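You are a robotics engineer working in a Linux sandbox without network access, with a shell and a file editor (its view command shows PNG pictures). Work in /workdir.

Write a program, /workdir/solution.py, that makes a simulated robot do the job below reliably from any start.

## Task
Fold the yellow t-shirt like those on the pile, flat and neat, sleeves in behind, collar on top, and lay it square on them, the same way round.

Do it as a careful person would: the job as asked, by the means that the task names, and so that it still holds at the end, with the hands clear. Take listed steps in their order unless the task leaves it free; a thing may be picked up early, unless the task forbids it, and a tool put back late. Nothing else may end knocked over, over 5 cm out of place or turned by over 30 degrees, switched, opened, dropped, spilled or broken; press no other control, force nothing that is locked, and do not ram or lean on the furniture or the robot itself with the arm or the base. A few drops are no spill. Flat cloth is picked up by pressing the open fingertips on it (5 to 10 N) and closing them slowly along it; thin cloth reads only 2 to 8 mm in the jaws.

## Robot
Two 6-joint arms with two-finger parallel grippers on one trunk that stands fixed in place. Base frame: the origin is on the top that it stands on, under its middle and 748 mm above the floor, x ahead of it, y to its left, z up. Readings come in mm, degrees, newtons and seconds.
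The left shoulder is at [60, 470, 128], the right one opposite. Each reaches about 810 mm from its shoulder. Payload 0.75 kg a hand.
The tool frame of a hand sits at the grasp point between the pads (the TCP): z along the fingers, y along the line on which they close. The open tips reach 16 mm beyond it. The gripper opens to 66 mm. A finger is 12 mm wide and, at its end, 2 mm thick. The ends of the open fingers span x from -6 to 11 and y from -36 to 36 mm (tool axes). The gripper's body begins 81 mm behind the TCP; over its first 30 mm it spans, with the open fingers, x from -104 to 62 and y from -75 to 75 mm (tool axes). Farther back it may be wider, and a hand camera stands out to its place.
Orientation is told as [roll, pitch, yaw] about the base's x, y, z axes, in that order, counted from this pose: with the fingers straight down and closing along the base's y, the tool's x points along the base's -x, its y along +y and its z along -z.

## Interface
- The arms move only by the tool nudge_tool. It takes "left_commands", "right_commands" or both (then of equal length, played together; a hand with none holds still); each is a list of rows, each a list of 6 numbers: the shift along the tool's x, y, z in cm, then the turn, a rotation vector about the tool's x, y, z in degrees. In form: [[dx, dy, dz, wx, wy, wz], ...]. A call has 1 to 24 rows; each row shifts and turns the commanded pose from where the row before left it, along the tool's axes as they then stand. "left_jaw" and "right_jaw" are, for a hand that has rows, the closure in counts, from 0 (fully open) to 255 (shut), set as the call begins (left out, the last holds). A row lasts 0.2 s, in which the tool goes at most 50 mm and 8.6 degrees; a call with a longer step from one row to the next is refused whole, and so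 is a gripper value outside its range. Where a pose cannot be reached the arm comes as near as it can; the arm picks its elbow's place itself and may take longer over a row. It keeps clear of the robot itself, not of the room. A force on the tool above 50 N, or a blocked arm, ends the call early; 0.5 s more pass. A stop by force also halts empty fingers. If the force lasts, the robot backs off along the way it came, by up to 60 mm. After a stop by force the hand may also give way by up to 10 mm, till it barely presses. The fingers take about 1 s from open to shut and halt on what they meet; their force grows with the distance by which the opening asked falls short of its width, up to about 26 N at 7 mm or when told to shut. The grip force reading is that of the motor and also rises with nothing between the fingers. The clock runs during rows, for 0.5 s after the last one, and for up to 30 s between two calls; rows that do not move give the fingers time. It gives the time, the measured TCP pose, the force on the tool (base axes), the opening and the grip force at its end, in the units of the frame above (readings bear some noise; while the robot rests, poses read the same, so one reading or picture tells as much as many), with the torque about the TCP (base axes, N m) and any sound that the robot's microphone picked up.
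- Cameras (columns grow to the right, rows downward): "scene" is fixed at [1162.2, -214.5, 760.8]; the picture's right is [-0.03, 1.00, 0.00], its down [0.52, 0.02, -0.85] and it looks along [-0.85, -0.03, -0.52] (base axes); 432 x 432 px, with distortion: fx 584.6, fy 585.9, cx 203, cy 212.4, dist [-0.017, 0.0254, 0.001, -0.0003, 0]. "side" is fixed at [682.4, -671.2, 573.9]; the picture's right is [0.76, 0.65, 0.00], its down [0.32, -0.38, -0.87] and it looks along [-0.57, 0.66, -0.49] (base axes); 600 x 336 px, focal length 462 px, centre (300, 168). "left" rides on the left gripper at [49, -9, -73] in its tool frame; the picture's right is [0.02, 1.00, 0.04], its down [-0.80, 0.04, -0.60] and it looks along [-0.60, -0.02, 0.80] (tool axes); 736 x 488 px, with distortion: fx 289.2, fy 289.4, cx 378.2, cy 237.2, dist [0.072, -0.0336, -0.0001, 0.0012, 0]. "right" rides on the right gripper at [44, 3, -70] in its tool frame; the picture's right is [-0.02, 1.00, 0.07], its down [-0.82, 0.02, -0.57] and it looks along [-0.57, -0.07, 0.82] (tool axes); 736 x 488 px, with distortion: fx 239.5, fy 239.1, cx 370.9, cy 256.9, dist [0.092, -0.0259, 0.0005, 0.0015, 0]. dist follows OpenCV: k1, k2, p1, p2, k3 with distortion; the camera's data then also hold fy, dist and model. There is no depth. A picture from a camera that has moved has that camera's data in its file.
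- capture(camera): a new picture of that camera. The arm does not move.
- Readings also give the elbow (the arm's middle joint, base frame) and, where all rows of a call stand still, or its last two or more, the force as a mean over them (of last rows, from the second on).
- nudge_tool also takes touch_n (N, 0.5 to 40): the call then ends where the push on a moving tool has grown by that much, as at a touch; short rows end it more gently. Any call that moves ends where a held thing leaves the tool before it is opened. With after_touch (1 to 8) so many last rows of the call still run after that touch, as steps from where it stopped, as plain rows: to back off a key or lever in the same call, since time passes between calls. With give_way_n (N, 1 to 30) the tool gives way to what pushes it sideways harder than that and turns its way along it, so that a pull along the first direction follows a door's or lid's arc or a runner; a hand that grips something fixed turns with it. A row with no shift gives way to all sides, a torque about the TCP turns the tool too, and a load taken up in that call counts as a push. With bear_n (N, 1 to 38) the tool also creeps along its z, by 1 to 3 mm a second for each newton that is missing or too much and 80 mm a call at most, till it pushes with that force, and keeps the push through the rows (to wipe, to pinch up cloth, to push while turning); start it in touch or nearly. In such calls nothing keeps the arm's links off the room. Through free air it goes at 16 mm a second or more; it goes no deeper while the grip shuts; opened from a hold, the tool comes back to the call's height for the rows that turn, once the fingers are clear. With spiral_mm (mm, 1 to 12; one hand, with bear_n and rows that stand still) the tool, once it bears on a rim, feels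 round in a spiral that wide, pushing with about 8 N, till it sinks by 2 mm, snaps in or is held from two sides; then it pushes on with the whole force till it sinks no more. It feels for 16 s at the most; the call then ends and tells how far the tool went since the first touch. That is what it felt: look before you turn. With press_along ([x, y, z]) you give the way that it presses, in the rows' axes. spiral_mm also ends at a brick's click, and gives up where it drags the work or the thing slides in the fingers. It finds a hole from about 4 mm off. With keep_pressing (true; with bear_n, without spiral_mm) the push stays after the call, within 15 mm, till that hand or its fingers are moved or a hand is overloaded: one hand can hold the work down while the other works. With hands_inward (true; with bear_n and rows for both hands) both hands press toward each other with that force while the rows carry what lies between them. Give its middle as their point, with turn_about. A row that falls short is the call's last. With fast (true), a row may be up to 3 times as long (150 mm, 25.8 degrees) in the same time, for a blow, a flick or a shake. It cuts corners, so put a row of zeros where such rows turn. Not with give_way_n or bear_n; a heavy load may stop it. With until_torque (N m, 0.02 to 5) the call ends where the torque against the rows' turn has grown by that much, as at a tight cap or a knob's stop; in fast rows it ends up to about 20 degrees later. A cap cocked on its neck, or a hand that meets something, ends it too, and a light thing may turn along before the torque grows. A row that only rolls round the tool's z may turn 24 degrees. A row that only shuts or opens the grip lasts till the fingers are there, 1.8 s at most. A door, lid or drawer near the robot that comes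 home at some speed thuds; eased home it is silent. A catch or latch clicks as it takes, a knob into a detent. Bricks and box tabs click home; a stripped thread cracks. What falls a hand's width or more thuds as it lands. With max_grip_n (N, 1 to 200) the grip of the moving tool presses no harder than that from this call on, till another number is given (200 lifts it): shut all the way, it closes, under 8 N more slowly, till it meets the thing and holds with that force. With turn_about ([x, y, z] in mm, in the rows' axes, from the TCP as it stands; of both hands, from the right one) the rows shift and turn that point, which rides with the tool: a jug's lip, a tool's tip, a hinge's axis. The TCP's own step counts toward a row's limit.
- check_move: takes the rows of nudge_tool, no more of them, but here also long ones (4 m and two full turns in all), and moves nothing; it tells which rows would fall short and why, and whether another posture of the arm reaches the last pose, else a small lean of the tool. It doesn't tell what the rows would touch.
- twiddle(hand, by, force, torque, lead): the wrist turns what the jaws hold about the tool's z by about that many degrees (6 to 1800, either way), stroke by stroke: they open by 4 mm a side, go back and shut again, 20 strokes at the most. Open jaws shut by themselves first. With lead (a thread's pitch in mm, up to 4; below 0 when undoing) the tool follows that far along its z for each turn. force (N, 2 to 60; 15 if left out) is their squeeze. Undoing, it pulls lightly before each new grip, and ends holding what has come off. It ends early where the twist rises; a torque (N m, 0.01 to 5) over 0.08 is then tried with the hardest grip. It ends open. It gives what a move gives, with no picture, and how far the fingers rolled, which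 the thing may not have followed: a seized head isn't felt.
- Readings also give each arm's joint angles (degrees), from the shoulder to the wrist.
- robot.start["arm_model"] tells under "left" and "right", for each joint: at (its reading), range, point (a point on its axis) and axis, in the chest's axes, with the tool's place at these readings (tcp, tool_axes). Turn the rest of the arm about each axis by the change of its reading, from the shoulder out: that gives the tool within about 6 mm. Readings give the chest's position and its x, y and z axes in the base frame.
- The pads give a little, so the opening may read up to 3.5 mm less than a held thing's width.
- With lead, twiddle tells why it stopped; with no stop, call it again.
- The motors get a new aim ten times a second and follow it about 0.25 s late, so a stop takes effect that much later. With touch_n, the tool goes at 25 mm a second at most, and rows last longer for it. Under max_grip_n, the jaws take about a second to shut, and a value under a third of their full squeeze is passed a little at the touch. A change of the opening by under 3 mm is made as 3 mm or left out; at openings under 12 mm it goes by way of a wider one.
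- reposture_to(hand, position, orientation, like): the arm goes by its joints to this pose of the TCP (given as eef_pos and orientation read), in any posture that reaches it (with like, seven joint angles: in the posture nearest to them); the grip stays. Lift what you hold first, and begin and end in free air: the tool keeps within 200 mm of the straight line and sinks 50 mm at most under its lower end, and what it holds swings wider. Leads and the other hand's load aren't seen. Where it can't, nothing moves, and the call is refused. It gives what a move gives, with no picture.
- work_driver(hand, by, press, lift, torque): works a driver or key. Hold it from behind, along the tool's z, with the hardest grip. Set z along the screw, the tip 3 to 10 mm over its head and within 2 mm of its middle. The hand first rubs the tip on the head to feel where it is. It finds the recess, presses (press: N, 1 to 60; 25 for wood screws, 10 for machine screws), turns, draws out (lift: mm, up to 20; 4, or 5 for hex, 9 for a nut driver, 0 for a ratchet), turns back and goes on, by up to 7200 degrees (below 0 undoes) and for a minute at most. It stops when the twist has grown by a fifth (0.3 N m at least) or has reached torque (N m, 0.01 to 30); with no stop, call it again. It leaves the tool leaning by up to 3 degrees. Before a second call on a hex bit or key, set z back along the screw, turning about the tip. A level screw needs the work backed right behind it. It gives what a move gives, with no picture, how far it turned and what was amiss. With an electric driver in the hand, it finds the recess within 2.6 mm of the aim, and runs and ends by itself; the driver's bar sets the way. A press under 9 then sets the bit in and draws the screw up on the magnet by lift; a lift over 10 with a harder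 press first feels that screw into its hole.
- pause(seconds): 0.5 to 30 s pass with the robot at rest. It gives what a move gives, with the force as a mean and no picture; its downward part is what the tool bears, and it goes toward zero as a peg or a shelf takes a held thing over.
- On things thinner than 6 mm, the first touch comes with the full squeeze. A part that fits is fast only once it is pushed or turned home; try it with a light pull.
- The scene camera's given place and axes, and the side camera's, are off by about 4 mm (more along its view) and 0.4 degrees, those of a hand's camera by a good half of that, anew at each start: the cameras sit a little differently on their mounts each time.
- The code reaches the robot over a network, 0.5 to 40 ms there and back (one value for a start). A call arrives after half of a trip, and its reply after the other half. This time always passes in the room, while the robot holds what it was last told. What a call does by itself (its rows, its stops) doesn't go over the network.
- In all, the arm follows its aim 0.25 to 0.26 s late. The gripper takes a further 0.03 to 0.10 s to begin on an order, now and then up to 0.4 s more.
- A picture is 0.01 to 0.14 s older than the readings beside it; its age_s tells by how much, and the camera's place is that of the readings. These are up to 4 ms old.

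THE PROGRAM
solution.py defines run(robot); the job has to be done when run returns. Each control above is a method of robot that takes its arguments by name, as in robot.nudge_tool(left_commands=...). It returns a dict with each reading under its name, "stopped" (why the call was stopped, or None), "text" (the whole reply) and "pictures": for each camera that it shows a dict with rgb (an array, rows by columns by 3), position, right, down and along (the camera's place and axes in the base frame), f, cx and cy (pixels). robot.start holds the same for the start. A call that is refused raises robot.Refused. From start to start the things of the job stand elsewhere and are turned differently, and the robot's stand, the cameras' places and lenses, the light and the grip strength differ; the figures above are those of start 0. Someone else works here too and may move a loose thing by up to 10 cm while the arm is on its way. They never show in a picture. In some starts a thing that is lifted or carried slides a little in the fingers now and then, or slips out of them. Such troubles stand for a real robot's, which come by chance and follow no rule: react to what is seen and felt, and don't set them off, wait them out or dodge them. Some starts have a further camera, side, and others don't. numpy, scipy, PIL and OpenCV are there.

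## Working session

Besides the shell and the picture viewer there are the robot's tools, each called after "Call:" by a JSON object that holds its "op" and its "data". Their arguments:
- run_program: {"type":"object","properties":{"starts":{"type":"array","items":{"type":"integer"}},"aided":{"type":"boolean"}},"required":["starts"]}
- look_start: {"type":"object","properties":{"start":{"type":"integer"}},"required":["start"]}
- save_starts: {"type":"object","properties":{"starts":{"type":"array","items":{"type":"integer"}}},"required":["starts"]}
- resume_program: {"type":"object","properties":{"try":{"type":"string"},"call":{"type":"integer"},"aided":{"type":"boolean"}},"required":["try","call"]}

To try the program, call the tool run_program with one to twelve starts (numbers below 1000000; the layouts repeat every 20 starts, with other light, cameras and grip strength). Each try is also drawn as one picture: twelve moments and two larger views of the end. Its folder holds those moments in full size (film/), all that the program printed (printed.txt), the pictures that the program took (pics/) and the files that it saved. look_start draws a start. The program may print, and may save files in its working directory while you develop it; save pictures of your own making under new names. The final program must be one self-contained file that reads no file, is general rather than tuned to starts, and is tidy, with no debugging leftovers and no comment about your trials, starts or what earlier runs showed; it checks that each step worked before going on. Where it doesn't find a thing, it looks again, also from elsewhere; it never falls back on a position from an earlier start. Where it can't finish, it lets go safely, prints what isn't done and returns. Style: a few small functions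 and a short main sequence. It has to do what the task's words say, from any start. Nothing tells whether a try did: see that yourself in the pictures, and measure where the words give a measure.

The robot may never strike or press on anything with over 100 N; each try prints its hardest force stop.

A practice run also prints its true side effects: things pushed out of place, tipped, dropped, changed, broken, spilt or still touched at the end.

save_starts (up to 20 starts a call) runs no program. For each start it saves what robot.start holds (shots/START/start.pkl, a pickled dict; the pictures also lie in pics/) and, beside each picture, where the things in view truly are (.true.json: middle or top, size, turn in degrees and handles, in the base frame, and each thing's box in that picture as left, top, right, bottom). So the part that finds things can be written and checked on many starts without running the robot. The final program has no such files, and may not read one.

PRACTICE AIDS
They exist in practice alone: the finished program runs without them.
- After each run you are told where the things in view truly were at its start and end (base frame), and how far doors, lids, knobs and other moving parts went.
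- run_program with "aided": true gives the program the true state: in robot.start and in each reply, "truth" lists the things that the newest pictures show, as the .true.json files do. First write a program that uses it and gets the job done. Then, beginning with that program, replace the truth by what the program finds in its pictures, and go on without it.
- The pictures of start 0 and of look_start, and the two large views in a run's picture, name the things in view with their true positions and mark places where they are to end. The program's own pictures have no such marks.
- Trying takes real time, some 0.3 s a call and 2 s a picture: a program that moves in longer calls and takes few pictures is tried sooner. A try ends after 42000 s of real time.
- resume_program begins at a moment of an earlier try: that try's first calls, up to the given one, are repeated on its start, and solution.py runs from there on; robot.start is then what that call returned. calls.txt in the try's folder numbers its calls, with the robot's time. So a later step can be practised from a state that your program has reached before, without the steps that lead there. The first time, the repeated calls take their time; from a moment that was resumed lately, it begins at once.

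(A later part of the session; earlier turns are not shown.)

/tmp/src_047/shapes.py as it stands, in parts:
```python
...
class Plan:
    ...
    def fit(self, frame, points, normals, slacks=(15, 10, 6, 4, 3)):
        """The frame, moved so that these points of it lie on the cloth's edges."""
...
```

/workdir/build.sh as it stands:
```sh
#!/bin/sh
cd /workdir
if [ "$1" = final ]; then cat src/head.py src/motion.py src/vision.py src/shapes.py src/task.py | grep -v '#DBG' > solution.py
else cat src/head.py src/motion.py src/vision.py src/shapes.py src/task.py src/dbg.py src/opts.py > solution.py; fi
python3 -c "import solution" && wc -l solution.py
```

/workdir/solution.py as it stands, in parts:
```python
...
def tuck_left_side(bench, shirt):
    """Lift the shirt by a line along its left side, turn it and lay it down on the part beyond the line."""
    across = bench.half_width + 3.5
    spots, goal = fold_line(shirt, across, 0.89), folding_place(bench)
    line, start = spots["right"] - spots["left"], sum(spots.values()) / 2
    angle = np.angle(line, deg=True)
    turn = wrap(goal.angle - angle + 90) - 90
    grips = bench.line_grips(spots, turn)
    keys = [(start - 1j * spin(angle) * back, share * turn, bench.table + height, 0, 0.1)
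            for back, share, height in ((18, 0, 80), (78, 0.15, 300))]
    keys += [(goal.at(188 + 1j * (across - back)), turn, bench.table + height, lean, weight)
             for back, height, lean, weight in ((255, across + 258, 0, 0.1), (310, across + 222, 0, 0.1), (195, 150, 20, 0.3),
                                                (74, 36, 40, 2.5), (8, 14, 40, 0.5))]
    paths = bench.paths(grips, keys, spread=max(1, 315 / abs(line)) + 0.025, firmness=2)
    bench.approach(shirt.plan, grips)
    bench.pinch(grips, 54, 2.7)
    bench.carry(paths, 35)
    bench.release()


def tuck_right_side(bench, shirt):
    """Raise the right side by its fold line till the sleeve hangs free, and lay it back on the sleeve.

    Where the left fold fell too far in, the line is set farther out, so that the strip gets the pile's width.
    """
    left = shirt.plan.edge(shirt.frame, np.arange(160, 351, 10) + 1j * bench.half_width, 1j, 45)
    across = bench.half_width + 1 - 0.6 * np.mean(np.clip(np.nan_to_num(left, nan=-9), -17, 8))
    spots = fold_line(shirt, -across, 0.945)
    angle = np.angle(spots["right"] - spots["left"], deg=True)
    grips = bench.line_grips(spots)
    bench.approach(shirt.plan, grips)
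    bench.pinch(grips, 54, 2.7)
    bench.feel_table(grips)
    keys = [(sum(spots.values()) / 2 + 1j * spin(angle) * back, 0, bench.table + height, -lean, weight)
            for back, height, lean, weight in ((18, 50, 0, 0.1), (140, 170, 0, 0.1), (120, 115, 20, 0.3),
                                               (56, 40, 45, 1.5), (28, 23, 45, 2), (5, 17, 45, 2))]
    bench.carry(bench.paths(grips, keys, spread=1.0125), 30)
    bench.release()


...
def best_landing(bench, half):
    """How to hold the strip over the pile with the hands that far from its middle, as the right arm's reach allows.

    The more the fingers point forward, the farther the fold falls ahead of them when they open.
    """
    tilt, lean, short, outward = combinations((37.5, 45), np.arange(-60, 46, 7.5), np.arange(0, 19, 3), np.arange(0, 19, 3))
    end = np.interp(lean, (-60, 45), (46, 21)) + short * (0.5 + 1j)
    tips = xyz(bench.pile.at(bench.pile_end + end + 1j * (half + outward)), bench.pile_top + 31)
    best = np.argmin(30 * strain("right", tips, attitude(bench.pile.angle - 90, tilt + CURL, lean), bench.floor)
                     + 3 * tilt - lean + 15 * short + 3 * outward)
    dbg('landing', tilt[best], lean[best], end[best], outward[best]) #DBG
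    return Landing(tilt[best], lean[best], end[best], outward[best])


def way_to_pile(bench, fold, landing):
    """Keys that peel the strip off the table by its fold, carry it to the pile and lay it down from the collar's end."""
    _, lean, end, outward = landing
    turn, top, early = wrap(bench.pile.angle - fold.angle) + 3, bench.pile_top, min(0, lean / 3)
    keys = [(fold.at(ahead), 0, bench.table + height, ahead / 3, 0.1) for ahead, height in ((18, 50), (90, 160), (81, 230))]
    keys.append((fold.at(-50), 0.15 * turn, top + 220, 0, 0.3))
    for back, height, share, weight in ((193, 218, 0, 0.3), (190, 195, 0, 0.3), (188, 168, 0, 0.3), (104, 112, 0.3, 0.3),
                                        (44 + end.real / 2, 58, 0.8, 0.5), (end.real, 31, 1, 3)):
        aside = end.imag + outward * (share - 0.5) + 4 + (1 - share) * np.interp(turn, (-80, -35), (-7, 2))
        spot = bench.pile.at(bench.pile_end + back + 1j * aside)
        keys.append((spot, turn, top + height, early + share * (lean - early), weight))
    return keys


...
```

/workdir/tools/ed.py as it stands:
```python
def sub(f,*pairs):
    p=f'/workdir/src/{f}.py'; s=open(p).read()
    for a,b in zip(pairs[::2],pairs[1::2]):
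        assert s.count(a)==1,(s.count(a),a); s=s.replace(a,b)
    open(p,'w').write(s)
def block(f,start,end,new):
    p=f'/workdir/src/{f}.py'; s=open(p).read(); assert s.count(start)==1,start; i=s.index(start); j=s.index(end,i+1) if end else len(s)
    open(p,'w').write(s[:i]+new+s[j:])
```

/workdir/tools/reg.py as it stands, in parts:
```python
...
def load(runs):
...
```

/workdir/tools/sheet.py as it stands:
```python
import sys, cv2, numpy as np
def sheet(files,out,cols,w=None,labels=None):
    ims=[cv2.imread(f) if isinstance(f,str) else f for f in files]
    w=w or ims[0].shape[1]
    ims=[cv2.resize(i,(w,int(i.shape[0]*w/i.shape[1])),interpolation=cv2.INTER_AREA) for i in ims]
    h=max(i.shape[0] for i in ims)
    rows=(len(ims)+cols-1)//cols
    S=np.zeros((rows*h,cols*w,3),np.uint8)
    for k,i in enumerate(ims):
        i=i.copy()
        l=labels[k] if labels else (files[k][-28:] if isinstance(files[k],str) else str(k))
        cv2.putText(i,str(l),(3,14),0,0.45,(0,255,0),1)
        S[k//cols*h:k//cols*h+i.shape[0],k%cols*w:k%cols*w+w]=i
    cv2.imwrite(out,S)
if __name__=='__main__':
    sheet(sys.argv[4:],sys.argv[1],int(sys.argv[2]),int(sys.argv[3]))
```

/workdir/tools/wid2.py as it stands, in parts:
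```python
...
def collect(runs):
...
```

```bash
cd /workdir && cat > tools/wid3.py <<'E'
import sys; sys.path.insert(0,'tools')
from wid2 import *
R=collect(sys.argv[1:]); print(len(R))
for r in R: r['ex']=r['shw']-r['B2']-(r['l1']+r['l2'])/2; r['exm']=r['midw']-r['B2']-r['l1']
for r in sorted(R,key=lambda r:r['ex']): print(r['run'],r['n'],{k:round(float(r[k]),1) for k in 'ex exm FW shw Bre fr BrF Brw Brn Brle Brlz Brtw Brti Bx By Bang'.split()})
fit(R,'ex',['Bre']); fit(R,'ex',['Bre','fr']); fit(R,'FW',['shw']); fit(R,'FW',['shw','midw'])
E
python3 tools/wid3.py 031 032 033 034 035 036 037 055; grep -n -A14 '^line' runs/055_start1317/log.txt | tail -18; grep -n -A14 '^line' runs/055_start1102/log.txt | tail -18
```

```text
58
036 490 {'ex': -12.0, 'exm': -15.5, 'FW': 184.0, 'shw': 156.0, 'Bre': -4.3, 'fr': 5.3, 'BrF': 12.5, 'Brw': 3.9, 'Brn': 1.0, 'Brle': -8.9, 'Brlz': 12.0, 'Brtw': -0.0, 'Brti': 0.0, 'Bx': 148.0, 'By': -281.0, 'Bang': -118.3}
036 488 {'ex': -11.5, 'exm': -16.5, 'FW': 177.0, 'shw': 156.0, 'Bre': -2.1, 'fr': 4.8, 'BrF': 11.1, 'Brw': 3.2, 'Brn': 1.0, 'Brle': -2.8, 'Brlz': 15.0, 'Brtw': 0.1, 'Brti': 0.0, 'Bx': 222.0, 'By': -264.0, 'Bang': -109.1}
055 1110 {'ex': -11.5, 'exm': -13.5, 'FW': 167.0, 'shw': 151.0, 'Bre': -4.0, 'fr': 4.2, 'BrF': 8.8, 'Brw': 4.0, 'Brn': 1.0, 'Brle': -5.4, 'Brlz': 14.0, 'Brtw': -0.1, 'Brti': 0.0, 'Bx': 150.0, 'By': -283.0, 'Bang': -119.3}
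032 456 {'ex': -10.0, 'exm': -20.5, 'FW': 172.0, 'shw': 153.0, 'Bre': -4.1, 'fr': 2.5, 'BrF': 11.6, 'Brw': 6.8, 'Brn': 1.0, 'Brle': -5.4, 'Brlz': 12.0, 'Brtw': 0.1, 'Brti': 0.0, 'Bx': 202.0, 'By': -268.0, 'Bang': -105.9}
055 1102 {'ex': -10.0, 'exm': -15.5, 'FW': 168.5, 'shw': 148.0, 'Bre': -4.6, 'fr': 3.2, 'BrF': 16.1, 'Brw': 3.9, 'Brn': 1.0, 'Brle': -5.4, 'Brlz': 16.0, 'Brtw': -0.1, 'Brti': 0.0, 'Bx': 182.0, 'By': -265.0, 'Bang': -99.8}
032 445 {'ex': -9.5, 'exm': -10.5, 'FW': 182.5, 'shw': 151.0, 'Bre': -3.0, 'fr': 3.6, 'BrF': 11.0, 'Brw': 4.0, 'Brn': 1.0, 'Brle': -3.9, 'Brlz': 17.0, 'Brtw': -0.1, 'Brti': 0.0, 'Bx': 236.0, 'By': -272.0, 'Bang': -99.1}
032 444 {'ex': -9.0, 'exm': -11.5, 'FW': 177.0, 'shw': 153.0, 'Bre': -3.8, 'fr': 2.6, 'BrF': 10.4, 'Brw': 4.0, 'Brn': 1.0, 'Brle': -5.0, 'Brlz': 13.0, 'Brtw': -0.0, 'Brti': 0.0, 'Bx': 166.0, 'By': -273.0, 'Bang': -106.2}
055 1312 {'ex': -9.0, 'exm': -13.5, 'FW': 178.0, 'shw': 147.0, 'Bre': -4.9, 'fr': 4.1, 'BrF': 11.6, 'Brw': 3.5, 'Brn': 1.0, 'Brle': -8.0, 'Brlz': 16.0, 'Brtw': -0.1, 'Brti': 0.0, 'Bx': 220.0, 'By': -240.0, 'Bang': -92.1}
032 437 {'ex': -8.0, 'exm': -12.5, 'FW': 170.0, 'shw': 155.0, 'Bre': -5.1, 'fr': 4.0, 'BrF': 14.0, 'Brw': 4.7, 'Brn': 1.0, 'Brle': -8.7, 'Brlz': 10.0, 'Brtw': 0.1, 'Brti': 0.0, 'Bx': 158.0, 'By': -297.0, 'Bang': -120.9}
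031 428 {'ex': -7.0, 'exm': -10.5, 'FW': 170.0, 'shw': 155.0, 'Bre': -4.1, 'fr': 5.2, 'BrF': 13.1, 'Brw': 5.3, 'Brn': 1.0, 'Brle': -5.4, 'Brlz': 21.0, 'Brtw': 0.2, 'Brti': 0.0, 'Bx': 244.0, 'By': -264.0, 'Bang': -108.6}
032 452 {'ex': -7.0, 'exm': -16.5, 'FW': 175.5, 'shw': 151.0, 'Bre': -4.9, 'fr': 4.3, 'BrF': 11.6, 'Brw': 4.6, 'Brn': 1.0, 'Brle': -6.9, 'Brlz': 13.0, 'Brtw': -0.0, 'Brti': 0.0, 'Bx': 217.0, 'By': -241.0, 'Bang': -92.2}
032 450 {'ex': -6.0, 'exm': -10.5, 'FW': 167.5, 'shw': 159.0, 'Bre': -2.5, 'fr': 5.3, 'BrF': 10.3, 'Brw': 4.5, 'Brn': 1.0, 'Brle': -5.8, 'Brlz': 15.0, 'Brtw': 0.0, 'Brti': 0.0, 'Bx': 148.0, 'By': -276.0, 'Bang': -119.0}
032 476 {'ex': -6.0, 'exm': -4.5, 'FW': 180.5, 'shw': 160.0, 'Bre': -5.9, 'fr': 2.0, 'BrF': 13.3, 'Brw': 4.9, 'Brn': 1.0, 'Brle': -5.1, 'Brlz': 15.0, 'Brtw': 0.0, 'Brti': 0.0, 'Bx': 202.0, 'By': -265.0, 'Bang': -105.6}
055 1221 {'ex': -6.0, 'exm': -9.5, 'FW': 163.0, 'shw': 159.0, 'Bre': -3.5, 'fr': 3.3, 'BrF': 13.1, 'Brw': 5.5, 'Brn': 1.0, 'Brle': -5.1, 'Brlz': 14.0, 'Brtw': 0.0, 'Brti': 0.0, 'Bx': 196.0, 'By': -266.0, 'Bang': -108.3}
031 430 {'ex': -5.5, 'exm': -6.5, 'FW': 184.5, 'shw': 158.0, 'Bre': -1.8, 'fr': 4.7, 'BrF': 14.3, 'Brw': 3.6, 'Brn': 1.0, 'Brle': -7.2, 'Brlz': 17.0, 'Brtw': 0.0, 'Brti': 0.0, 'Bx': 148.0, 'By': -286.0, 'Bang': -116.4}
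033 468 {'ex': -5.5, 'exm': -9.5, 'FW': 198.0, 'shw': 167.0, 'Bre': -4.0, 'fr': 4.7, 'BrF': 10.5, 'Brw': 5.8, 'Brn': 1.0, 'Brle': -3.8, 'Brlz': 16.0, 'Brtw': -0.0, 'Brti': 0.0, 'Bx': 233.0, 'By': -270.0, 'Bang': -109.5}
055 1216 {'ex': -5.5, 'exm': -8.5, 'FW': 175.0, 'shw': 156.0, 'Bre': -5.2, 'fr': 3.1, 'BrF': 11.2, 'Brw': 4.3, 'Brn': 1.0, 'Brle': -5.1, 'Brlz': 14.0, 'Brtw': -0.1, 'Brti': 0.0, 'Bx': 201.0, 'By': -275.0, 'Bang': -105.8}
031 422 {'ex': -5.0, 'exm': -5.5, 'FW': 164.5, 'shw': 155.0, 'Bre': -4.2, 'fr': 1.9, 'BrF': 14.8, 'Brw': 5.8, 'Brn': 1.0, 'Brle': -4.5, 'Brlz': 19.0, 'Brtw': 0.0, 'Brti': 0.0, 'Bx': 197.0, 'By': -272.0, 'Bang': -106.5}
031 425 {'ex': -5.0, 'exm': -11.5, 'FW': 181.0, 'shw': 159.0, 'Bre': -3.2, 'fr': 3.2, 'BrF': 13.0, 'Brw': 5.3, 'Brn': 1.0, 'Brle': -2.4, 'Brlz': 16.0, 'Brtw': 0.0, 'Brti': 0.0, 'Bx': 229.0, 'By': -263.0, 'Bang': -101.0}
031 437 {'ex': -4.0, 'exm': -10.5, 'FW': 206.0, 'shw': 159.0, 'Bre': -4.3, 'fr': 4.3, 'BrF': 11.1, 'Brw': 5.9, 'Brn': 1.0, 'Brle': -8.3, 'Brlz': 13.0, 'Brtw': -0.0, 'Brti': 0.0, 'Bx': 158.0, 'By': -298.0, 'Bang': -120.1}
032 457 {'ex': -3.5, 'exm': -4.5, 'FW': 173.0, 'shw': 159.0, 'Bre': -2.9, 'fr': 4.4, 'BrF': 13.2, 'Brw': 7.0, 'Brn': 1.0, 'Brle': -7.4, 'Brlz': 13.0, 'Brtw': -0.1, 'Brti': 0.0, 'Bx': 153.0, 'By': -295.0, 'Bang': -121.7}
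031 436 {'ex': -3.0, 'exm': -2.5, 'FW': 183.5, 'shw': 162.0, 'Bre': -6.0, 'fr': 2.3, 'BrF': 12.6, 'Brw': 3.8, 'Brn': 1.0, 'Brle': -4.1, 'Brlz': 19.0, 'Brtw': 0.1, 'Brti': 0.0, 'Bx': 202.0, 'By': -265.0, 'Bang': -105.8}
036 482 {'ex': -3.0, 'exm': 1.5, 'FW': 182.5, 'shw': 165.0, 'Bre': -2.5, 'fr': 3.6, 'BrF': 14.9, 'Brw': 3.4, 'Brn': 1.0, 'Brle': -5.0, 'Brlz': 13.0, 'Brtw': -0.0, 'Brti': 0.0, 'Bx': 193.0, 'By': -268.0, 'Bang': -107.9}
036 484 {'ex': -3.0, 'exm': -6.5, 'FW': 175.0, 'shw': 161.0, 'Bre': -3.1, 'fr': 2.0, 'BrF': 11.9, 'Brw': 5.1, 'Brn': 1.0, 'Brle': -4.3, 'Brlz': 16.0, 'Brtw': 0.1, 'Brti': 0.0, 'Bx': 181.0, 'By': -267.0, 'Bang': -99.2}
036 492 {'ex': -3.0, 'exm': -6.5, 'FW': 179.0, 'shw': 163.0, 'Bre': -3.0, 'fr': 3.2, 'BrF': 12.0, 'Brw': 5.0, 'Brn': 1.0, 'Brle': -4.9, 'Brlz': 18.0, 'Brtw': -0.2, 'Brti': 0.0, 'Bx': 194.0, 'By': -235.0, 'Bang': -93.2}
055 1305 {'ex': -3.0, 'exm': -4.5, 'FW': 178.0, 'shw': 155.0, 'Bre': -2.8, 'fr': 3.0, 'BrF': 10.3, 'Brw': 4.3, 'Brn': 1.0, 'Brle': -3.8, 'Brlz': 14.0, 'Brtw': -0.0, 'Brti': 0.0, 'Bx': 237.0, 'By': -265.0, 'Bang': -99.5}
032 455 {'ex': -2.5, 'exm': -6.5, 'FW': 178.0, 'shw': 160.0, 'Bre': -3.2, 'fr': 0.9, 'BrF': 13.0, 'Brw': 7.0, 'Brn': 1.0, 'Brle': -2.4, 'Brlz': 17.0, 'Brtw': -0.1, 'Brti': 0.0, 'Bx': 269.0, 'By': -242.0, 'Bang': -101.0}
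036 496 {'ex': -2.5, 'exm': -11.5, 'FW': 176.0, 'shw': 165.0, 'Bre': -3.6, 'fr': 2.4, 'BrF': 14.7, 'Brw': 6.1, 'Brn': 1.0, 'Brle': -4.7, 'Brlz': 16.0, 'Brtw': 0.1, 'Brti': 0.0, 'Bx': 215.0, 'By': -274.0, 'Bang': -105.7}
055 1219 {'ex': -2.5, 'exm': -7.5, 'FW': 178.0, 'shw': 157.0, 'Bre': -2.8, 'fr': 4.5, 'BrF': 9.0, 'Brw': 5.8, 'Brn': 1.0, 'Brle': -3.8, 'Brlz': 15.0, 'Brtw': -0.1, 'Brti': 0.0, 'Bx': 211.0, 'By': -211.0, 'Bang': -94.7}
031 429 {'ex': -1.5, 'exm': -10.5, 'FW': 180.0, 'shw': 160.0, 'Bre': -3.3, 'fr': 4.0, 'BrF': 11.6, 'Brw': 3.8, 'Brn': 1.0, 'Brle': -6.7, 'Brlz': 15.0, 'Brtw': -0.0, 'Brti': 0.0, 'Bx': 148.0, 'By': -293.0, 'Bang': -114.3}
032 449 {'ex': -1.5, 'exm': -7.5, 'FW': 176.5, 'shw': 163.0, 'Bre': -2.0, 'fr': 2.4, 'BrF': 15.6, 'Brw': 3.7, 'Brn': 1.0, 'Brle': -5.4, 'Brlz': 15.0, 'Brtw': -0.1, 'Brti': 0.0, 'Bx': 147.0, 'By': -290.0, 'Bang': -114.1}
031 432 {'ex': 0.0, 'exm': 0.5, 'FW': 182.0, 'shw': 163.0, 'Bre': -1.7, 'fr': 4.2, 'BrF': 15.6, 'Brw': 4.9, 'Brn': 1.0, 'Brle': -1.8, 'Brlz': 18.0, 'Brtw': -0.0, 'Brti': 0.0, 'Bx': 194.0, 'By': -238.0, 'Bang': -93.2}
031 431 {'ex': 1.0, 'exm': -2.5, 'FW': 191.5, 'shw': 168.0, 'Bre': -2.9, 'fr': 2.6, 'BrF': 13.2, 'Brw': 5.2, 'Brn': 1.0, 'Brle': -6.0, 'Brlz': 19.0, 'Brtw': 0.1, 'Brti': 0.0, 'Bx': 196.0, 'By': -236.0, 'Bang': -93.5}
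033 465 {'ex': 1.0, 'exm': -1.5, 'FW': 175.0, 'shw': 172.0, 'Bre': -1.6, 'fr': 3.3, 'BrF': 9.4, 'Brw': 5.5, 'Brn': 1.0, 'Brle': -4.7, 'Brlz': 14.0, 'Brtw': -0.0, 'Brti': 0.0, 'Bx': 229.0, 'By': -259.0, 'Bang': -100.7}
033 479 {'ex': 1.0, 'exm': -13.5, 'FW': 191.5, 'shw': 174.0, 'Bre': -3.7, 'fr': 3.2, 'BrF': 11.7, 'Brw': 4.8, 'Brn': 1.0, 'Brle': -2.8, 'Brlz': 17.0, 'Brtw': 0.1, 'Brti': 0.0, 'Bx': 204.0, 'By': -217.0, 'Bang': -93.1}
036 498 {'ex': 1.0, 'exm': -3.5, 'FW': 185.5, 'shw': 169.0, 'Bre': -3.0, 'fr': 4.1, 'BrF': 14.4, 'Brw': 6.7, 'Brn': 1.0, 'Brle': -4.5, 'Brlz': 16.0, 'Brtw': -0.1, 'Brti': 0.0, 'Bx': 175.0, 'By': -260.0, 'Bang': -100.3}
055 1304 {'ex': 1.0, 'exm': -10.5, 'FW': 182.0, 'shw': 161.0, 'Bre': -2.7, 'fr': 3.1, 'BrF': 10.3, 'Brw': 5.0, 'Brn': 1.0, 'Brle': -3.7, 'Brlz': 14.0, 'Brtw': 0.0, 'Brti': 0.0, 'Bx': 187.0, 'By': -265.0, 'Bang': -98.0}
033 464 {'ex': 1.5, 'exm': -7.5, 'FW': 191.5, 'shw': 176.0, 'Bre': -3.6, 'fr': 2.9, 'BrF': 9.1, 'Brw': 7.3, 'Brn': 1.0, 'Brle': -6.3, 'Brlz': 14.0, 'Brtw': 0.0, 'Brti': 0.0, 'Bx': 171.0, 'By': -257.0, 'Bang': -100.0}
033 473 {'ex': 1.5, 'exm': -4.5, 'FW': 187.5, 'shw': 171.0, 'Bre': -2.0, 'fr': 3.9, 'BrF': 13.7, 'Brw': 7.6, 'Brn': 1.0, 'Brle': -1.0, 'Brlz': 16.0, 'Brtw': 0.1, 'Brti': 0.0, 'Bx': 248.0, 'By': -247.0, 'Bang': -91.3}
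033 478 {'ex': 1.5, 'exm': -7.5, 'FW': 206.5, 'shw': 177.0, 'Bre': -5.0, 'fr': 2.0, 'BrF': 9.6, 'Brw': 5.5, 'Brn': 1.0, 'Brle': -6.1, 'Brlz': 16.0, 'Brtw': 0.1, 'Brti': 0.0, 'Bx': 171.0, 'By': -252.0, 'Bang': -102.2}
036 486 {'ex': 1.5, 'exm': -1.5, 'FW': 197.0, 'shw': 167.0, 'Bre': -3.3, 'fr': 2.2, 'BrF': 13.4, 'Brw': 5.7, 'Brn': 1.0, 'Brle': -7.9, 'Brlz': 12.0, 'Brtw': 0.1, 'Brti': 0.0, 'Bx': 149.0, 'By': -288.0, 'Bang': -113.2}
036 494 {'ex': 1.5, 'exm': -8.5, 'FW': 173.0, 'shw': 166.0, 'Bre': -2.5, 'fr': 4.5, 'BrF': 9.1, 'Brw': 6.8, 'Brn': 1.0, 'Brle': -6.2, 'Brlz': 14.0, 'Brtw': 0.0, 'Brti': 0.0, 'Bx': 180.0, 'By': -259.0, 'Bang': -98.9}
033 472 {'ex': 2.0, 'exm': -5.5, 'FW': 191.0, 'shw': 175.0, 'Bre': -2.4, 'fr': 5.3, 'BrF': 12.0, 'Brw': 6.5, 'Brn': 1.0, 'Brle': -2.7, 'Brlz': 16.0, 'Brtw': 0.1, 'Brti': 0.0, 'Bx': 203.0, 'By': -232.0, 'Bang': -96.1}
036 497 {'ex': 2.0, 'exm': -1.5, 'FW': 192.0, 'shw': 172.0, 'Bre': -1.8, 'fr': 3.6, 'BrF': 6.8, 'Brw': 4.1, 'Brn': 1.0, 'Brle': -5.8, 'Brlz': 13.0, 'Brtw': -0.1, 'Brti': 0.0, 'Bx': 150.0, 'By': -289.0, 'Bang': -122.5}
036 502 {'ex': 2.0, 'exm': 3.5, 'FW': 176.0, 'shw': 166.0, 'Bre': -1.6, 'fr': 3.4, 'BrF': 12.7, 'Brw': 5.9, 'Brn': 1.0, 'Brle': -3.1, 'Brlz': 15.0, 'Brtw': 0.1, 'Brti': 0.0, 'Bx': 210.0, 'By': -272.0, 'Bang': -108.2}
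036 481 {'ex': 2.5, 'exm': -12.5, 'FW': 195.5, 'shw': 168.0, 'Bre': -2.5, 'fr': 4.9, 'BrF': 12.9, 'Brw': 3.5, 'Brn': 1.0, 'Brle': -4.1, 'Brlz': 15.0, 'Brtw': 0.1, 'Brti': 0.0, 'Bx': 196.0, 'By': -257.0, 'Bang': -108.8}
055 1213 {'ex': 2.5, 'exm': -11.5, 'FW': 173.5, 'shw': 163.0, 'Bre': -4.0, 'fr': 3.0, 'BrF': 9.6, 'Brw': 4.4, 'Brn': 1.0, 'Brle': -3.0, 'Brlz': 15.0, 'Brtw': 0.1, 'Brti': 0.0, 'Bx': 253.0, 'By': -237.0, 'Bang': -92.4}
031 433 {'ex': 3.5, 'exm': -5.5, 'FW': 194.5, 'shw': 166.0, 'Bre': -4.9, 'fr': 4.5, 'BrF': 10.6, 'Brw': 6.1, 'Brn': 1.0, 'Brle': -2.9, 'Brlz': 18.0, 'Brtw': 0.1, 'Brti': 0.0, 'Bx': 248.0, 'By': -235.0, 'Bang': -92.0}
033 463 {'ex': 3.5, 'exm': -11.5, 'FW': 181.0, 'shw': 173.0, 'Bre': -3.1, 'fr': 5.0, 'BrF': 9.9, 'Brw': 3.5, 'Brn': 1.0, 'Brle': -5.7, 'Brlz': 14.0, 'Brtw': -0.0, 'Brti': 0.0, 'Bx': 172.0, 'By': -264.0, 'Bang': -101.6}
031 419 {'ex': 4.0, 'exm': 0.5, 'FW': 186.0, 'shw': 163.0, 'Bre': -2.5, 'fr': 3.2, 'BrF': 11.0, 'Brw': 4.8, 'Brn': 1.0, 'Brle': -3.7, 'Brlz': 18.0, 'Brtw': -0.1, 'Brti': 0.0, 'Bx': 210.0, 'By': -215.0, 'Bang': -95.1}
033 477 {'ex': 4.0, 'exm': -0.5, 'FW': 186.0, 'shw': 178.0, 'Bre': -2.2, 'fr': 4.4, 'BrF': 13.3, 'Brw': 6.4, 'Brn': 1.0, 'Brle': -5.8, 'Brlz': 16.0, 'Brtw': -0.1, 'Brti': 0.0, 'Bx': 150.0, 'By': -277.0, 'Bang': -123.6}
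033 474 {'ex': 4.5, 'exm': -6.5, 'FW': 190.0, 'shw': 173.0, 'Bre': -2.5, 'fr': 5.4, 'BrF': 10.8, 'Brw': 4.6, 'Brn': 1.0, 'Brle': -3.3, 'Brlz': 14.0, 'Brtw': -0.1, 'Brti': 0.0, 'Bx': 173.0, 'By': -258.0, 'Bang': -101.9}
032 446 {'ex': 6.0, 'exm': 0.5, 'FW': 178.5, 'shw': 168.0, 'Bre': -2.9, 'fr': 1.1, 'BrF': 15.5, 'Brw': 4.0, 'Brn': 1.0, 'Brle': -5.2, 'Brlz': 17.0, 'Brtw': -0.0, 'Brti': 0.0, 'Bx': 144.0, 'By': -289.0, 'Bang': -113.1}
033 466 {'ex': 6.0, 'exm': -6.5, 'FW': 189.5, 'shw': 178.0, 'Bre': -3.7, 'fr': 1.6, 'BrF': 12.4, 'Brw': 3.6, 'Brn': 1.0, 'Brle': -5.4, 'Brlz': 15.0, 'Brtw': -0.1, 'Brti': 0.0, 'Bx': 143.0, 'By': -287.0, 'Bang': -115.3}
031 435 {'ex': 6.5, 'exm': -1.5, 'FW': 180.5, 'shw': 169.0, 'Bre': -4.3, 'fr': -2.0, 'BrF': 9.9, 'Brw': 3.6, 'Brn': 1.0, 'Brle': -3.3, 'Brlz': 19.0, 'Brtw': -0.1, 'Brti': 0.0, 'Bx': 214.0, 'By': -263.0, 'Bang': -101.1}
032 441 {'ex': 7.0, 'exm': -5.5, 'FW': 183.0, 'shw': 167.0, 'Bre': -4.6, 'fr': 3.9, 'BrF': 13.1, 'Brw': 3.5, 'Brn': 1.0, 'Brle': -5.6, 'Brlz': 16.0, 'Brtw': -0.1, 'Brti': 0.0, 'Bx': 198.0, 'By': -279.0, 'Bang': -105.0}
033 461 {'ex': 8.5, 'exm': -1.5, 'FW': 199.5, 'shw': 186.0, 'Bre': -1.5, 'fr': 4.2, 'BrF': 9.4, 'Brw': 3.9, 'Brn': 1.0, 'Brle': -5.1, 'Brlz': 15.0, 'Brtw': -0.0, 'Brti': 0.0, 'Bx': 186.0, 'By': -264.0, 'Bang': -108.9}
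055 1317 {'ex': 12.5, 'exm': 2.5, 'FW': 191.0, 'shw': 174.0, 'Bre': -0.5, 'fr': 2.9, 'BrF': 11.9, 'Brw': 4.2, 'Brn': 1.0, 'Brle': -5.0, 'Brlz': 15.0, 'Brtw': 0.1, 'Brti': 0.0, 'Bx': 159.0, 'By': -280.0, 'Bang': -124.6}
ex sd 4.8 {'Bre': '1.73±0.57'} [5. 2. 8. 3. 3.]
ex sd 4.5 {'Bre': '2.00±0.53', 'fr': '-1.48±0.46'} [11.  8. 14.  9.  9.]
FW sd 7.6 {'shw': '0.60±0.19'} [87. 82. 86. 84. 82.]
FW sd 7.7 {'shw': '0.72±0.26', 'midw': '-0.18±0.26'} [95. 89. 93. 92. 88.]
43-[394] t123.2 l [268  11 160] e [-5 -2 -4] 1 Fz -2.5 w 3.6 | r [ 102 -276  160] e [ 2 -1  3] 1 Fz 1.3 w 3.5 | 
44-[436] t126.3 l [440 -88   8] e [-7 -2 -3] 1 Fz 1.5 w 3.6 | r [ 274 -376    8] e [-2  3  2] 0 Fz 0.2 w 3.5 | 
--
57:line [(28,-82) (350,-86)]
58-cost 6.4
59-[490] t156.1 l [341 -16  49] e [  1   0 -17] 2 Fz 0.4 w 65.7 | r [ 159 -280   49] e [2 2 5] 1 Fz 0.9 w 65.5 | 
60-close look 0.01 {left:[(341,-16) -124.5 0.00] right:[(159,-280) 55.5 0.00]}
61-[494] t158.8 l [341 -16  49] e [  2   2 -19] 2 Fz -0.8 w 53.7 | r [ 159 -280   49] e [1 3 5] 0 Fz 1.0 w 54.5 | 
62-[507] t160.8 l [341 -16 -14] e [ 5 -3 11] 1 Fz 15.5 w 54.3 | r [ 159 -280   -5] e [2 2 4] 1 Fz 3.4 w 54.5 | 
63-[517] t161.6 l [341 -16 -10] e [ 5 -3  8] 1 Fz 14.3 w 54.3 | r [ 159 -280   -7] e [2 3 4] 1 Fz 7.3 w 54.5 | 
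64-[527] t162.3 l [341 -16  -8] e [ 5 -2  6] 1 Fz 10.2 w 54.0 | r [ 159 -280   -8] e [2 3 5] 1 Fz 12.3 w 54.5 | 
65-[648] t169.4 l [341 -16  -8] e [ 4 -2  6] 1 Fz 7.3 w 7.2 | r [ 159 -280   -8] e [4 5 5] 1 Fz 11.9 w 4.2 | 
66-felt [3.3 2.9]
67-left leans [[0 0 0] [0 0 22] [0 0 37] [0 0 37] [0 -7 37]] strain 0.00
68-right leans [[0 0 0] [0 0 0] [0 0 -15] [0 0 -37] [0 0 -45]] strain 0.00
69-[719] t175.2 l [347 -17  11] e [ 3 -2 -9] 1 Fz 0.2 w 3.4 | r [ 162 -285   11] e [ 4 -3  1] 1 Fz 1.2 w 4.2 | 
70-   T {own_corners:[[408.0 -56.0 -3.0] [403.0 -37.0 -3.0] [259.0 -323.0 1.00] [199.0 -273.0 -4.0]] neck:[200.0 -351.0 -3.0] top_z:27.0}
71-[732] t176.6 l [347 -17  29] e [  3   5 -17] 2 Fz -2.4 w 26.3 | r [ 162 -285   14] e [ 3 -4 -1] 1 Fz -1.2 w 26.3 | 
53-[346] t139.6 l [ 96 -22 311] e [ 1  1 -3] 1 Fz -1.5 w 3.0 | r [ 278 -289  311] e [ 4  3 -3] 1 Fz 1.9 w 3.2 | 
54-[415] t144.9 l [238  46  84] e [-2  2  6] 0 Fz -0.2 w 2.8 | r [ 196 -273   84] e [ 1 -2 -1] 1 Fz 0.2 w 3.2 | 
--
69:line [(34,-79) (352,-83)]
70-cost 3.2
71-[489] t177.3 l [236  49  46] e [ 1 -1  7] 1 Fz 2.0 w 65.8 | r [ 182 -265   46] e [2 0 5] 1 Fz 1.3 w 66.0 | 
72-close look 0.01 {left:[(236,49) -99.9 0.00] right:[(182,-265) 80.1 0.00]}
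73-[493] t180.1 l [236  49  46] e [ 1 -1  6] 1 Fz 1.0 w 53.8 | r [ 182 -265   46] e [2 0 3] 1 Fz 1.2 w 54.1 | 
74-[501] t182.1 l [236  49 -14] e [ 2 -3  8] 1 Fz 3.9 w 53.8 | r [ 182 -265   -9] e [4 0 3] 1 Fz 5.7 w 54.1 | 
75-[512] t182.8 l [236  49 -20] e [ 2 -4 13] 2 Fz 16.2 w 54.1 | r [ 182 -265  -11] e [4 0 5] 1 Fz 13.8 w 54.1 | 
76-[572] t186.7 l [236  49 -20] e [ 0 -7 12] 2 Fz 12.5 w 3.5 | r [ 182 -265  -11] e [5 2 4] 1 Fz 16.1 w 3.9 | 
77-felt [1.8 3.2]
78-left leans [[0 0 0] [0 0 0] [0 0 15] [0 0 37] [0 -7 37]] strain 0.00
79-right leans [[0 0 0] [0 0 0] [0 0 -15] [0 0 -37] [0 0 -45]] strain 0.00
80-[656] t192.8 l [242  50   7] e [-1 -1  5] 1 Fz 0.6 w 3.2 | r [ 186 -268    7] e [ 5 -3  2] 1 Fz 0.7 w 3.9 | 
81-   T {own_corners:[[294.0 63.0 -8.0] [282.0 71.0 -8.0] [260.0 -233.0 0.00] [258.0 -211.0 8.0]] neck:[229.0 -302.0 -8.0] top_z:30.0}
82-[674] t194.4 l [242  50  19] e [ 0  3 -7] 1 Fz -1.9 w 26.2 | r [ 186 -268   10] e [ 5 -4 -2] 1 Fz -2.2 w 25.8 | 
83-[687] t195.9 l [220  49  86] e [-1  2 -7] 1 Fz -2.7 w 26.2 | r [ 162 -264   75] e [ 5 -4 -4] 1 Fz -2.5 w 25.8 | 
```

```bash
cd /workdir && cat > tools/land9.py <<'E'
import sys; sys.path.insert(0,'tools')
from reg import *
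R=load(sys.argv[1:])
for r in sorted(R,key=lambda r:r['lean']): print(r['run'],r['n'],r['n']%20,{k:round(float(r[k])) for k in 'lean short outw top low L Rr hl hr FL FR perr px py pang turn'.split()})
E
python3 tools/land9.py 035 036 055; python3 tools/final.py 055; cat tools/final.py
```

```text
055 1305 5 {'lean': -60, 'short': 0, 'outw': 6, 'top': 14, 'low': -4, 'L': 92, 'Rr': 67, 'hl': 42, 'hr': -23, 'FL': 94, 'FR': 84, 'perr': -7, 'px': 495, 'py': 207, 'pang': 181, 'turn': -76}
055 1219 19 {'lean': -45, 'short': 0, 'outw': 18, 'top': 18, 'low': 0, 'L': 96, 'Rr': 65, 'hl': 20, 'hr': -22, 'FL': 94, 'FR': 84, 'perr': -5, 'px': 428, 'py': 276, 'pang': 172, 'turn': -88}
036 492 12 {'lean': -38, 'short': 0, 'outw': 0, 'top': 0, 'low': 2, 'L': 84, 'Rr': 83, 'hl': 66, 'hr': -15, 'FL': 90, 'FR': 88, 'perr': -2, 'px': 372, 'py': 231, 'pang': 192, 'turn': -72}
055 1312 12 {'lean': -38, 'short': 0, 'outw': 0, 'top': 14, 'low': -16, 'L': 87, 'Rr': 76, 'hl': 56, 'hr': -27, 'FL': 88, 'FR': 90, 'perr': -3, 'px': 372, 'py': 232, 'pang': 192, 'turn': -71}
036 498 18 {'lean': -30, 'short': 0, 'outw': 0, 'top': -7, 'low': 0, 'L': 79, 'Rr': 93, 'hl': 38, 'hr': -38, 'FL': 96, 'FR': 90, 'perr': 1, 'px': 165, 'py': 218, 'pang': 222, 'turn': -34}
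036 481 1 {'lean': -22, 'short': 0, 'outw': 0, 'top': -9, 'low': 1, 'L': 87, 'Rr': 105, 'hl': 35, 'hr': -43, 'FL': 93, 'FR': 102, 'perr': -4, 'px': 165, 'py': 198, 'pang': 222, 'turn': -28}
055 1221 1 {'lean': -15, 'short': 0, 'outw': 0, 'top': 7, 'low': 0, 'L': 79, 'Rr': 74, 'hl': 9, 'hr': -20, 'FL': 74, 'FR': 88, 'perr': 2, 'px': 164, 'py': 198, 'pang': 223, 'turn': -25}
036 496 16 {'lean': -8, 'short': 0, 'outw': 0, 'top': -14, 'low': 0, 'L': 78, 'Rr': 102, 'hl': 11, 'hr': -23, 'FL': 78, 'FR': 98, 'perr': 2, 'px': 184, 'py': 196, 'pang': 210, 'turn': -43}
055 1110 10 {'lean': 0, 'short': 0, 'outw': 0, 'top': -6, 'low': 2, 'L': 76, 'Rr': 87, 'hl': 19, 'hr': -12, 'FL': 80, 'FR': 88, 'perr': 1, 'px': 260, 'py': 188, 'pang': 148, 'turn': -88}
055 1216 16 {'lean': 0, 'short': 0, 'outw': 0, 'top': 0, 'low': -1, 'L': 85, 'Rr': 84, 'hl': 26, 'hr': -29, 'FL': 86, 'FR': 88, 'perr': 0, 'px': 183, 'py': 197, 'pang': 210, 'turn': -39}
036 494 14 {'lean': 8, 'short': 0, 'outw': 0, 'top': 4, 'low': -3, 'L': 87, 'Rr': 79, 'hl': 23, 'hr': -23, 'FL': 86, 'FR': 87, 'perr': -3, 'px': 349, 'py': 190, 'pang': 180, 'turn': -80}
036 488 8 {'lean': 15, 'short': 0, 'outw': 0, 'top': -8, 'low': 0, 'L': 80, 'Rr': 96, 'hl': 20, 'hr': -29, 'FL': 86, 'FR': 91, 'perr': 2, 'px': 156, 'py': 186, 'pang': 208, 'turn': -37}
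036 497 17 {'lean': 15, 'short': 0, 'outw': 0, 'top': 2, 'low': -6, 'L': 99, 'Rr': 94, 'hl': 68, 'hr': -15, 'FL': 96, 'FR': 96, 'perr': -3, 'px': 210, 'py': 152, 'pang': 208, 'turn': -26}
055 1317 17 {'lean': 22, 'short': 0, 'outw': 0, 'top': -4, 'low': 2, 'L': 95, 'Rr': 103, 'hl': 6, 'hr': -34, 'FL': 92, 'FR': 100, 'perr': -7, 'px': 208, 'py': 155, 'pang': 209, 'turn': -21}
036 482 2 {'lean': 45, 'short': 0, 'outw': 0, 'top': 8, 'low': 0, 'L': 94, 'Rr': 82, 'hl': 64, 'hr': -21, 'FL': 98, 'FR': 84, 'perr': 5, 'px': 215, 'py': 194, 'pang': 186, 'turn': -64}
036 484 4 {'lean': 45, 'short': 0, 'outw': 0, 'top': 12, 'low': -2, 'L': 93, 'Rr': 73, 'hl': 36, 'hr': -26, 'FL': 93, 'FR': 82, 'perr': 1, 'px': 222, 'py': 192, 'pang': 170, 'turn': -89}
036 486 6 {'lean': 45, 'short': 0, 'outw': 0, 'top': 4, 'low': -6, 'L': 99, 'Rr': 92, 'hl': 96, 'hr': -37, 'FL': 108, 'FR': 89, 'perr': -6, 'px': 247, 'py': 170, 'pang': 162, 'turn': -83}
036 490 10 {'lean': 45, 'short': 0, 'outw': 0, 'top': -2, 'low': -5, 'L': 93, 'Rr': 98, 'hl': 44, 'hr': -30, 'FL': 92, 'FR': 92, 'perr': 1, 'px': 260, 'py': 189, 'pang': 148, 'turn': -89}
036 502 2 {'lean': 45, 'short': 0, 'outw': 0, 'top': -8, 'low': 4, 'L': 85, 'Rr': 98, 'hl': 28, 'hr': -19, 'FL': 84, 'FR': 92, 'perr': 5, 'px': 215, 'py': 194, 'pang': 186, 'turn': -62}
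055 1102 2 {'lean': 45, 'short': 0, 'outw': 0, 'top': -8, 'low': 2, 'L': 74, 'Rr': 91, 'hl': 9, 'hr': -14, 'FL': 80, 'FR': 88, 'perr': 3, 'px': 216, 'py': 195, 'pang': 186, 'turn': -70}
055 1213 13 {'lean': 45, 'short': 0, 'outw': 0, 'top': -2, 'low': 2, 'L': 76, 'Rr': 79, 'hl': 28, 'hr': -66, 'FL': 82, 'FR': 92, 'perr': -2, 'px': 100, 'py': 200, 'pang': 198, 'turn': -65}
055 1304 4 {'lean': 45, 'short': 0, 'outw': 0, 'top': 8, 'low': 5, 'L': 92, 'Rr': 76, 'hl': 23, 'hr': -34, 'FL': 96, 'FR': 86, 'perr': 1, 'px': 222, 'py': 192, 'pang': 170, 'turn': -90}
1102 size 168 x 194 vs pile +1 x +5 edges c +10 f -5 l +0 r +1 widths [155.5 156.5 150.5] fill 0.83 
1110 size 167 x 187 vs pile -1 x -1 edges c +9 f -10 l -3 r +2 widths [165.5 156.5 148.5] fill 0.87 
1213 size 171 x 189 vs pile +3 x +4 edges c -4 f +8 l -5 r +8 widths [157.5 167.  148.5] fill 0.86 
1216 size 173 x 203 vs pile +3 x +14 edges c +11 f +2 l +0 r +3 widths [118.5 170.  156.5] fill 0.83 
1219 size 177 x 209 vs pile +6 x +19 edges c +18 f +0 l +10 r -4 widths [165.5 170.  149. ] fill 0.81 
1221 size 167 x 194 vs pile -6 x +3 edges c +0 f +3 l -7 r +1 widths [156.5 160.5 148.5] fill 0.87 
1304 size 182 x 202 vs pile +10 x +14 edges c +17 f -3 l +8 r +2 widths [180.5 168.  148. ] fill 0.82 
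1305 size 179 x 227 vs pile +10 x +34 edges c +26 f +8 l +10 r +0 widths [152.5 171.5 149.5] fill 0.82 
1312 size 184 x 204 vs pile +12 x +16 edges c +15 f +1 l +8 r +4 widths [174. 171. 143.] fill 0.79 
1317 size 199 x 203 vs pile +26 x +12 edges c +3 f +9 l +11 r +15 widths [197.5 174.5 154. ] fill 0.80 
"""rectify the last pile views of final-build runs; measure the outline in the frame of the pile as seen before"""
import sys,glob,re,os,json,cv2,numpy as np
sys.path.insert(0,'/workdir'); sys.path.insert(0,'/workdir/tools')
import solution as S
from sheet import sheet
from segcmp import pic,TIP,AX
from fake import truth
from scipy import ndimage
def view(f):
    v=S.View('left',pic(f),TIP,AX); k=json.load(open(f[:-4]+'.json'))
    v.pose=lambda e:(np.array(k['position']),np.array([k['right'],k['down'],k['along']]).T); v.bgr=cv2.imread(f); return v
def warp(v,P):
    eye,ax=v.pose(0); uv=np.nan_to_num(v.pixels((P-eye)@ax),nan=-9).astype(np.float32); im=cv2.remap(v.bgr,uv,None,2)
    return np.clip(im*(215/np.percentile(im.max(2),92)),0,255).astype(np.uint8)
ims=[];L=[]
for d in [d for r in sys.argv[1].split(',') for d in sorted(glob.glob(f'/workdir/runs/{r}_*'),key=lambda d:int(d.split('start')[1]))]:
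    n=int(d.split('start')[1])
    if sys.argv[2:] and str(n) not in sys.argv[2:]: continue
    fs=[f for f in sorted(glob.glob(d+'/pics/*.png')) if f.endswith(('left.png','right.png'))]
    if os.path.exists(d+'/log.txt'): fs=fs[:-4]
    last=max(i for i,f in enumerate(fs) if f.endswith('right.png'))
    if len(fs)-last<4: print(n,'no end views'); continue
    b,a=view(fs[last-3]),view(fs[-2]); z=truth(n)[1]['centre'][2]
    pb=S.Plan([b],0,z+4); P=truth(n)[1]; c=complex(*P['centre'][:2])
    g=S.CORNER+S.CELL*(np.arange(S.CELLS[0])[:,None]+1j*np.arange(S.CELLS[1])); pb.cells[abs(g-c)>230]=-1
    F=pb.search(S.FOLDED)[0]; pa=S.Plan([a],0,z+28)
    Lc=np.arange(135,-135,-.5)[:,None]+1j*np.arange(135,-135,-.5); W=F.at(Lc+303)
    m=ndimage.binary_fill_holes(pb.cloth(W)>0); lb,_=ndimage.label(m); q0=Lc[lb==lb[270,270]]
    m=ndimage.binary_fill_holes(pa.cloth(W)>0); lb,_=ndimage.label(m); m=lb==lb[270,270]; q=Lc[m]
    e=[q.real.max(),q.real.min(),q.imag.max(),q.imag.min()]; w=m.sum(1)/2; rows=np.flatnonzero(w)
    print(n,'size %d x %d'%(e[2]-e[3],e[0]-e[1]),'vs pile %+d x %+d'%(e[2]-e[3]-np.ptp(q0.imag),e[0]-e[1]-np.ptp(q0.real)),'edges c %+d f %+d l %+d r %+d'%(e[0]-q0.real.max(),q0.real.min()-e[1],e[2]-q0.imag.max(),q0.imag.min()-e[3]),'widths',w[rows[[70,len(rows)//2,-50]]],'fill %.2f'%(m.sum()/4/(e[2]-e[3])/(e[0]-e[1])),open(d+'/printed.txt').read().strip().replace('\n',' | '))
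    im=warp(a,S.xyz(W,z+28)); cv2.rectangle(im,(90,71),(450,469),(0,0,255),2)
    s=[]
    for f in (fs[-3],fs[-1]):
        v=view(f); eye,_=v.pose(0); dd=S.xyz(F.at(303),z+10)-eye; r=np.cross(dd,[0,0,1]); r/=np.linalg.norm(r); u=np.cross(dd,r); u/=np.linalg.norm(u); t=np.arange(-150,150,.6)
        s.append(cv2.resize(warp(v,eye+dd+t[None,:,None]*r+t[50:-50,None,None]*u),(160,125),interpolation=cv2.INTER_AREA))
    ims.append(np.hstack([cv2.resize(im,(250,250),interpolation=cv2.INTER_AREA),np.vstack(s)])); L.append(str(n))
sheet(ims,'/workdir/view/b.png',min(4,len(ims)),410,L)
```

```bash
cd /workdir && python3 - <<'E'
exec(open('tools/ed.py').read())
sub('task',"across = bench.half_width + 3.5","across = bench.half_width + 5",
 "across = bench.half_width + 1 - 0.6","across = bench.half_width + 2 - 0.6",
 "(46, 21)","(39, 21)",
 "(1 - share) * np.interp(turn, (-80, -35), (-7, 2))","(1 - share) * (np.interp(turn, (-80, -35), (-8, 4)) + early / 3)")
E
./build.sh final; OMP_NUM_THREADS=1 python3 tools/fake.py 3 | tail -3; cp solution.py /tmp/solution_056.py; cp -r src /tmp/src_056
```

```text
1002 solution.py
Not done: the shirt sticks out over the edge of the pile
3 clock 256.5 cpu 12
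```

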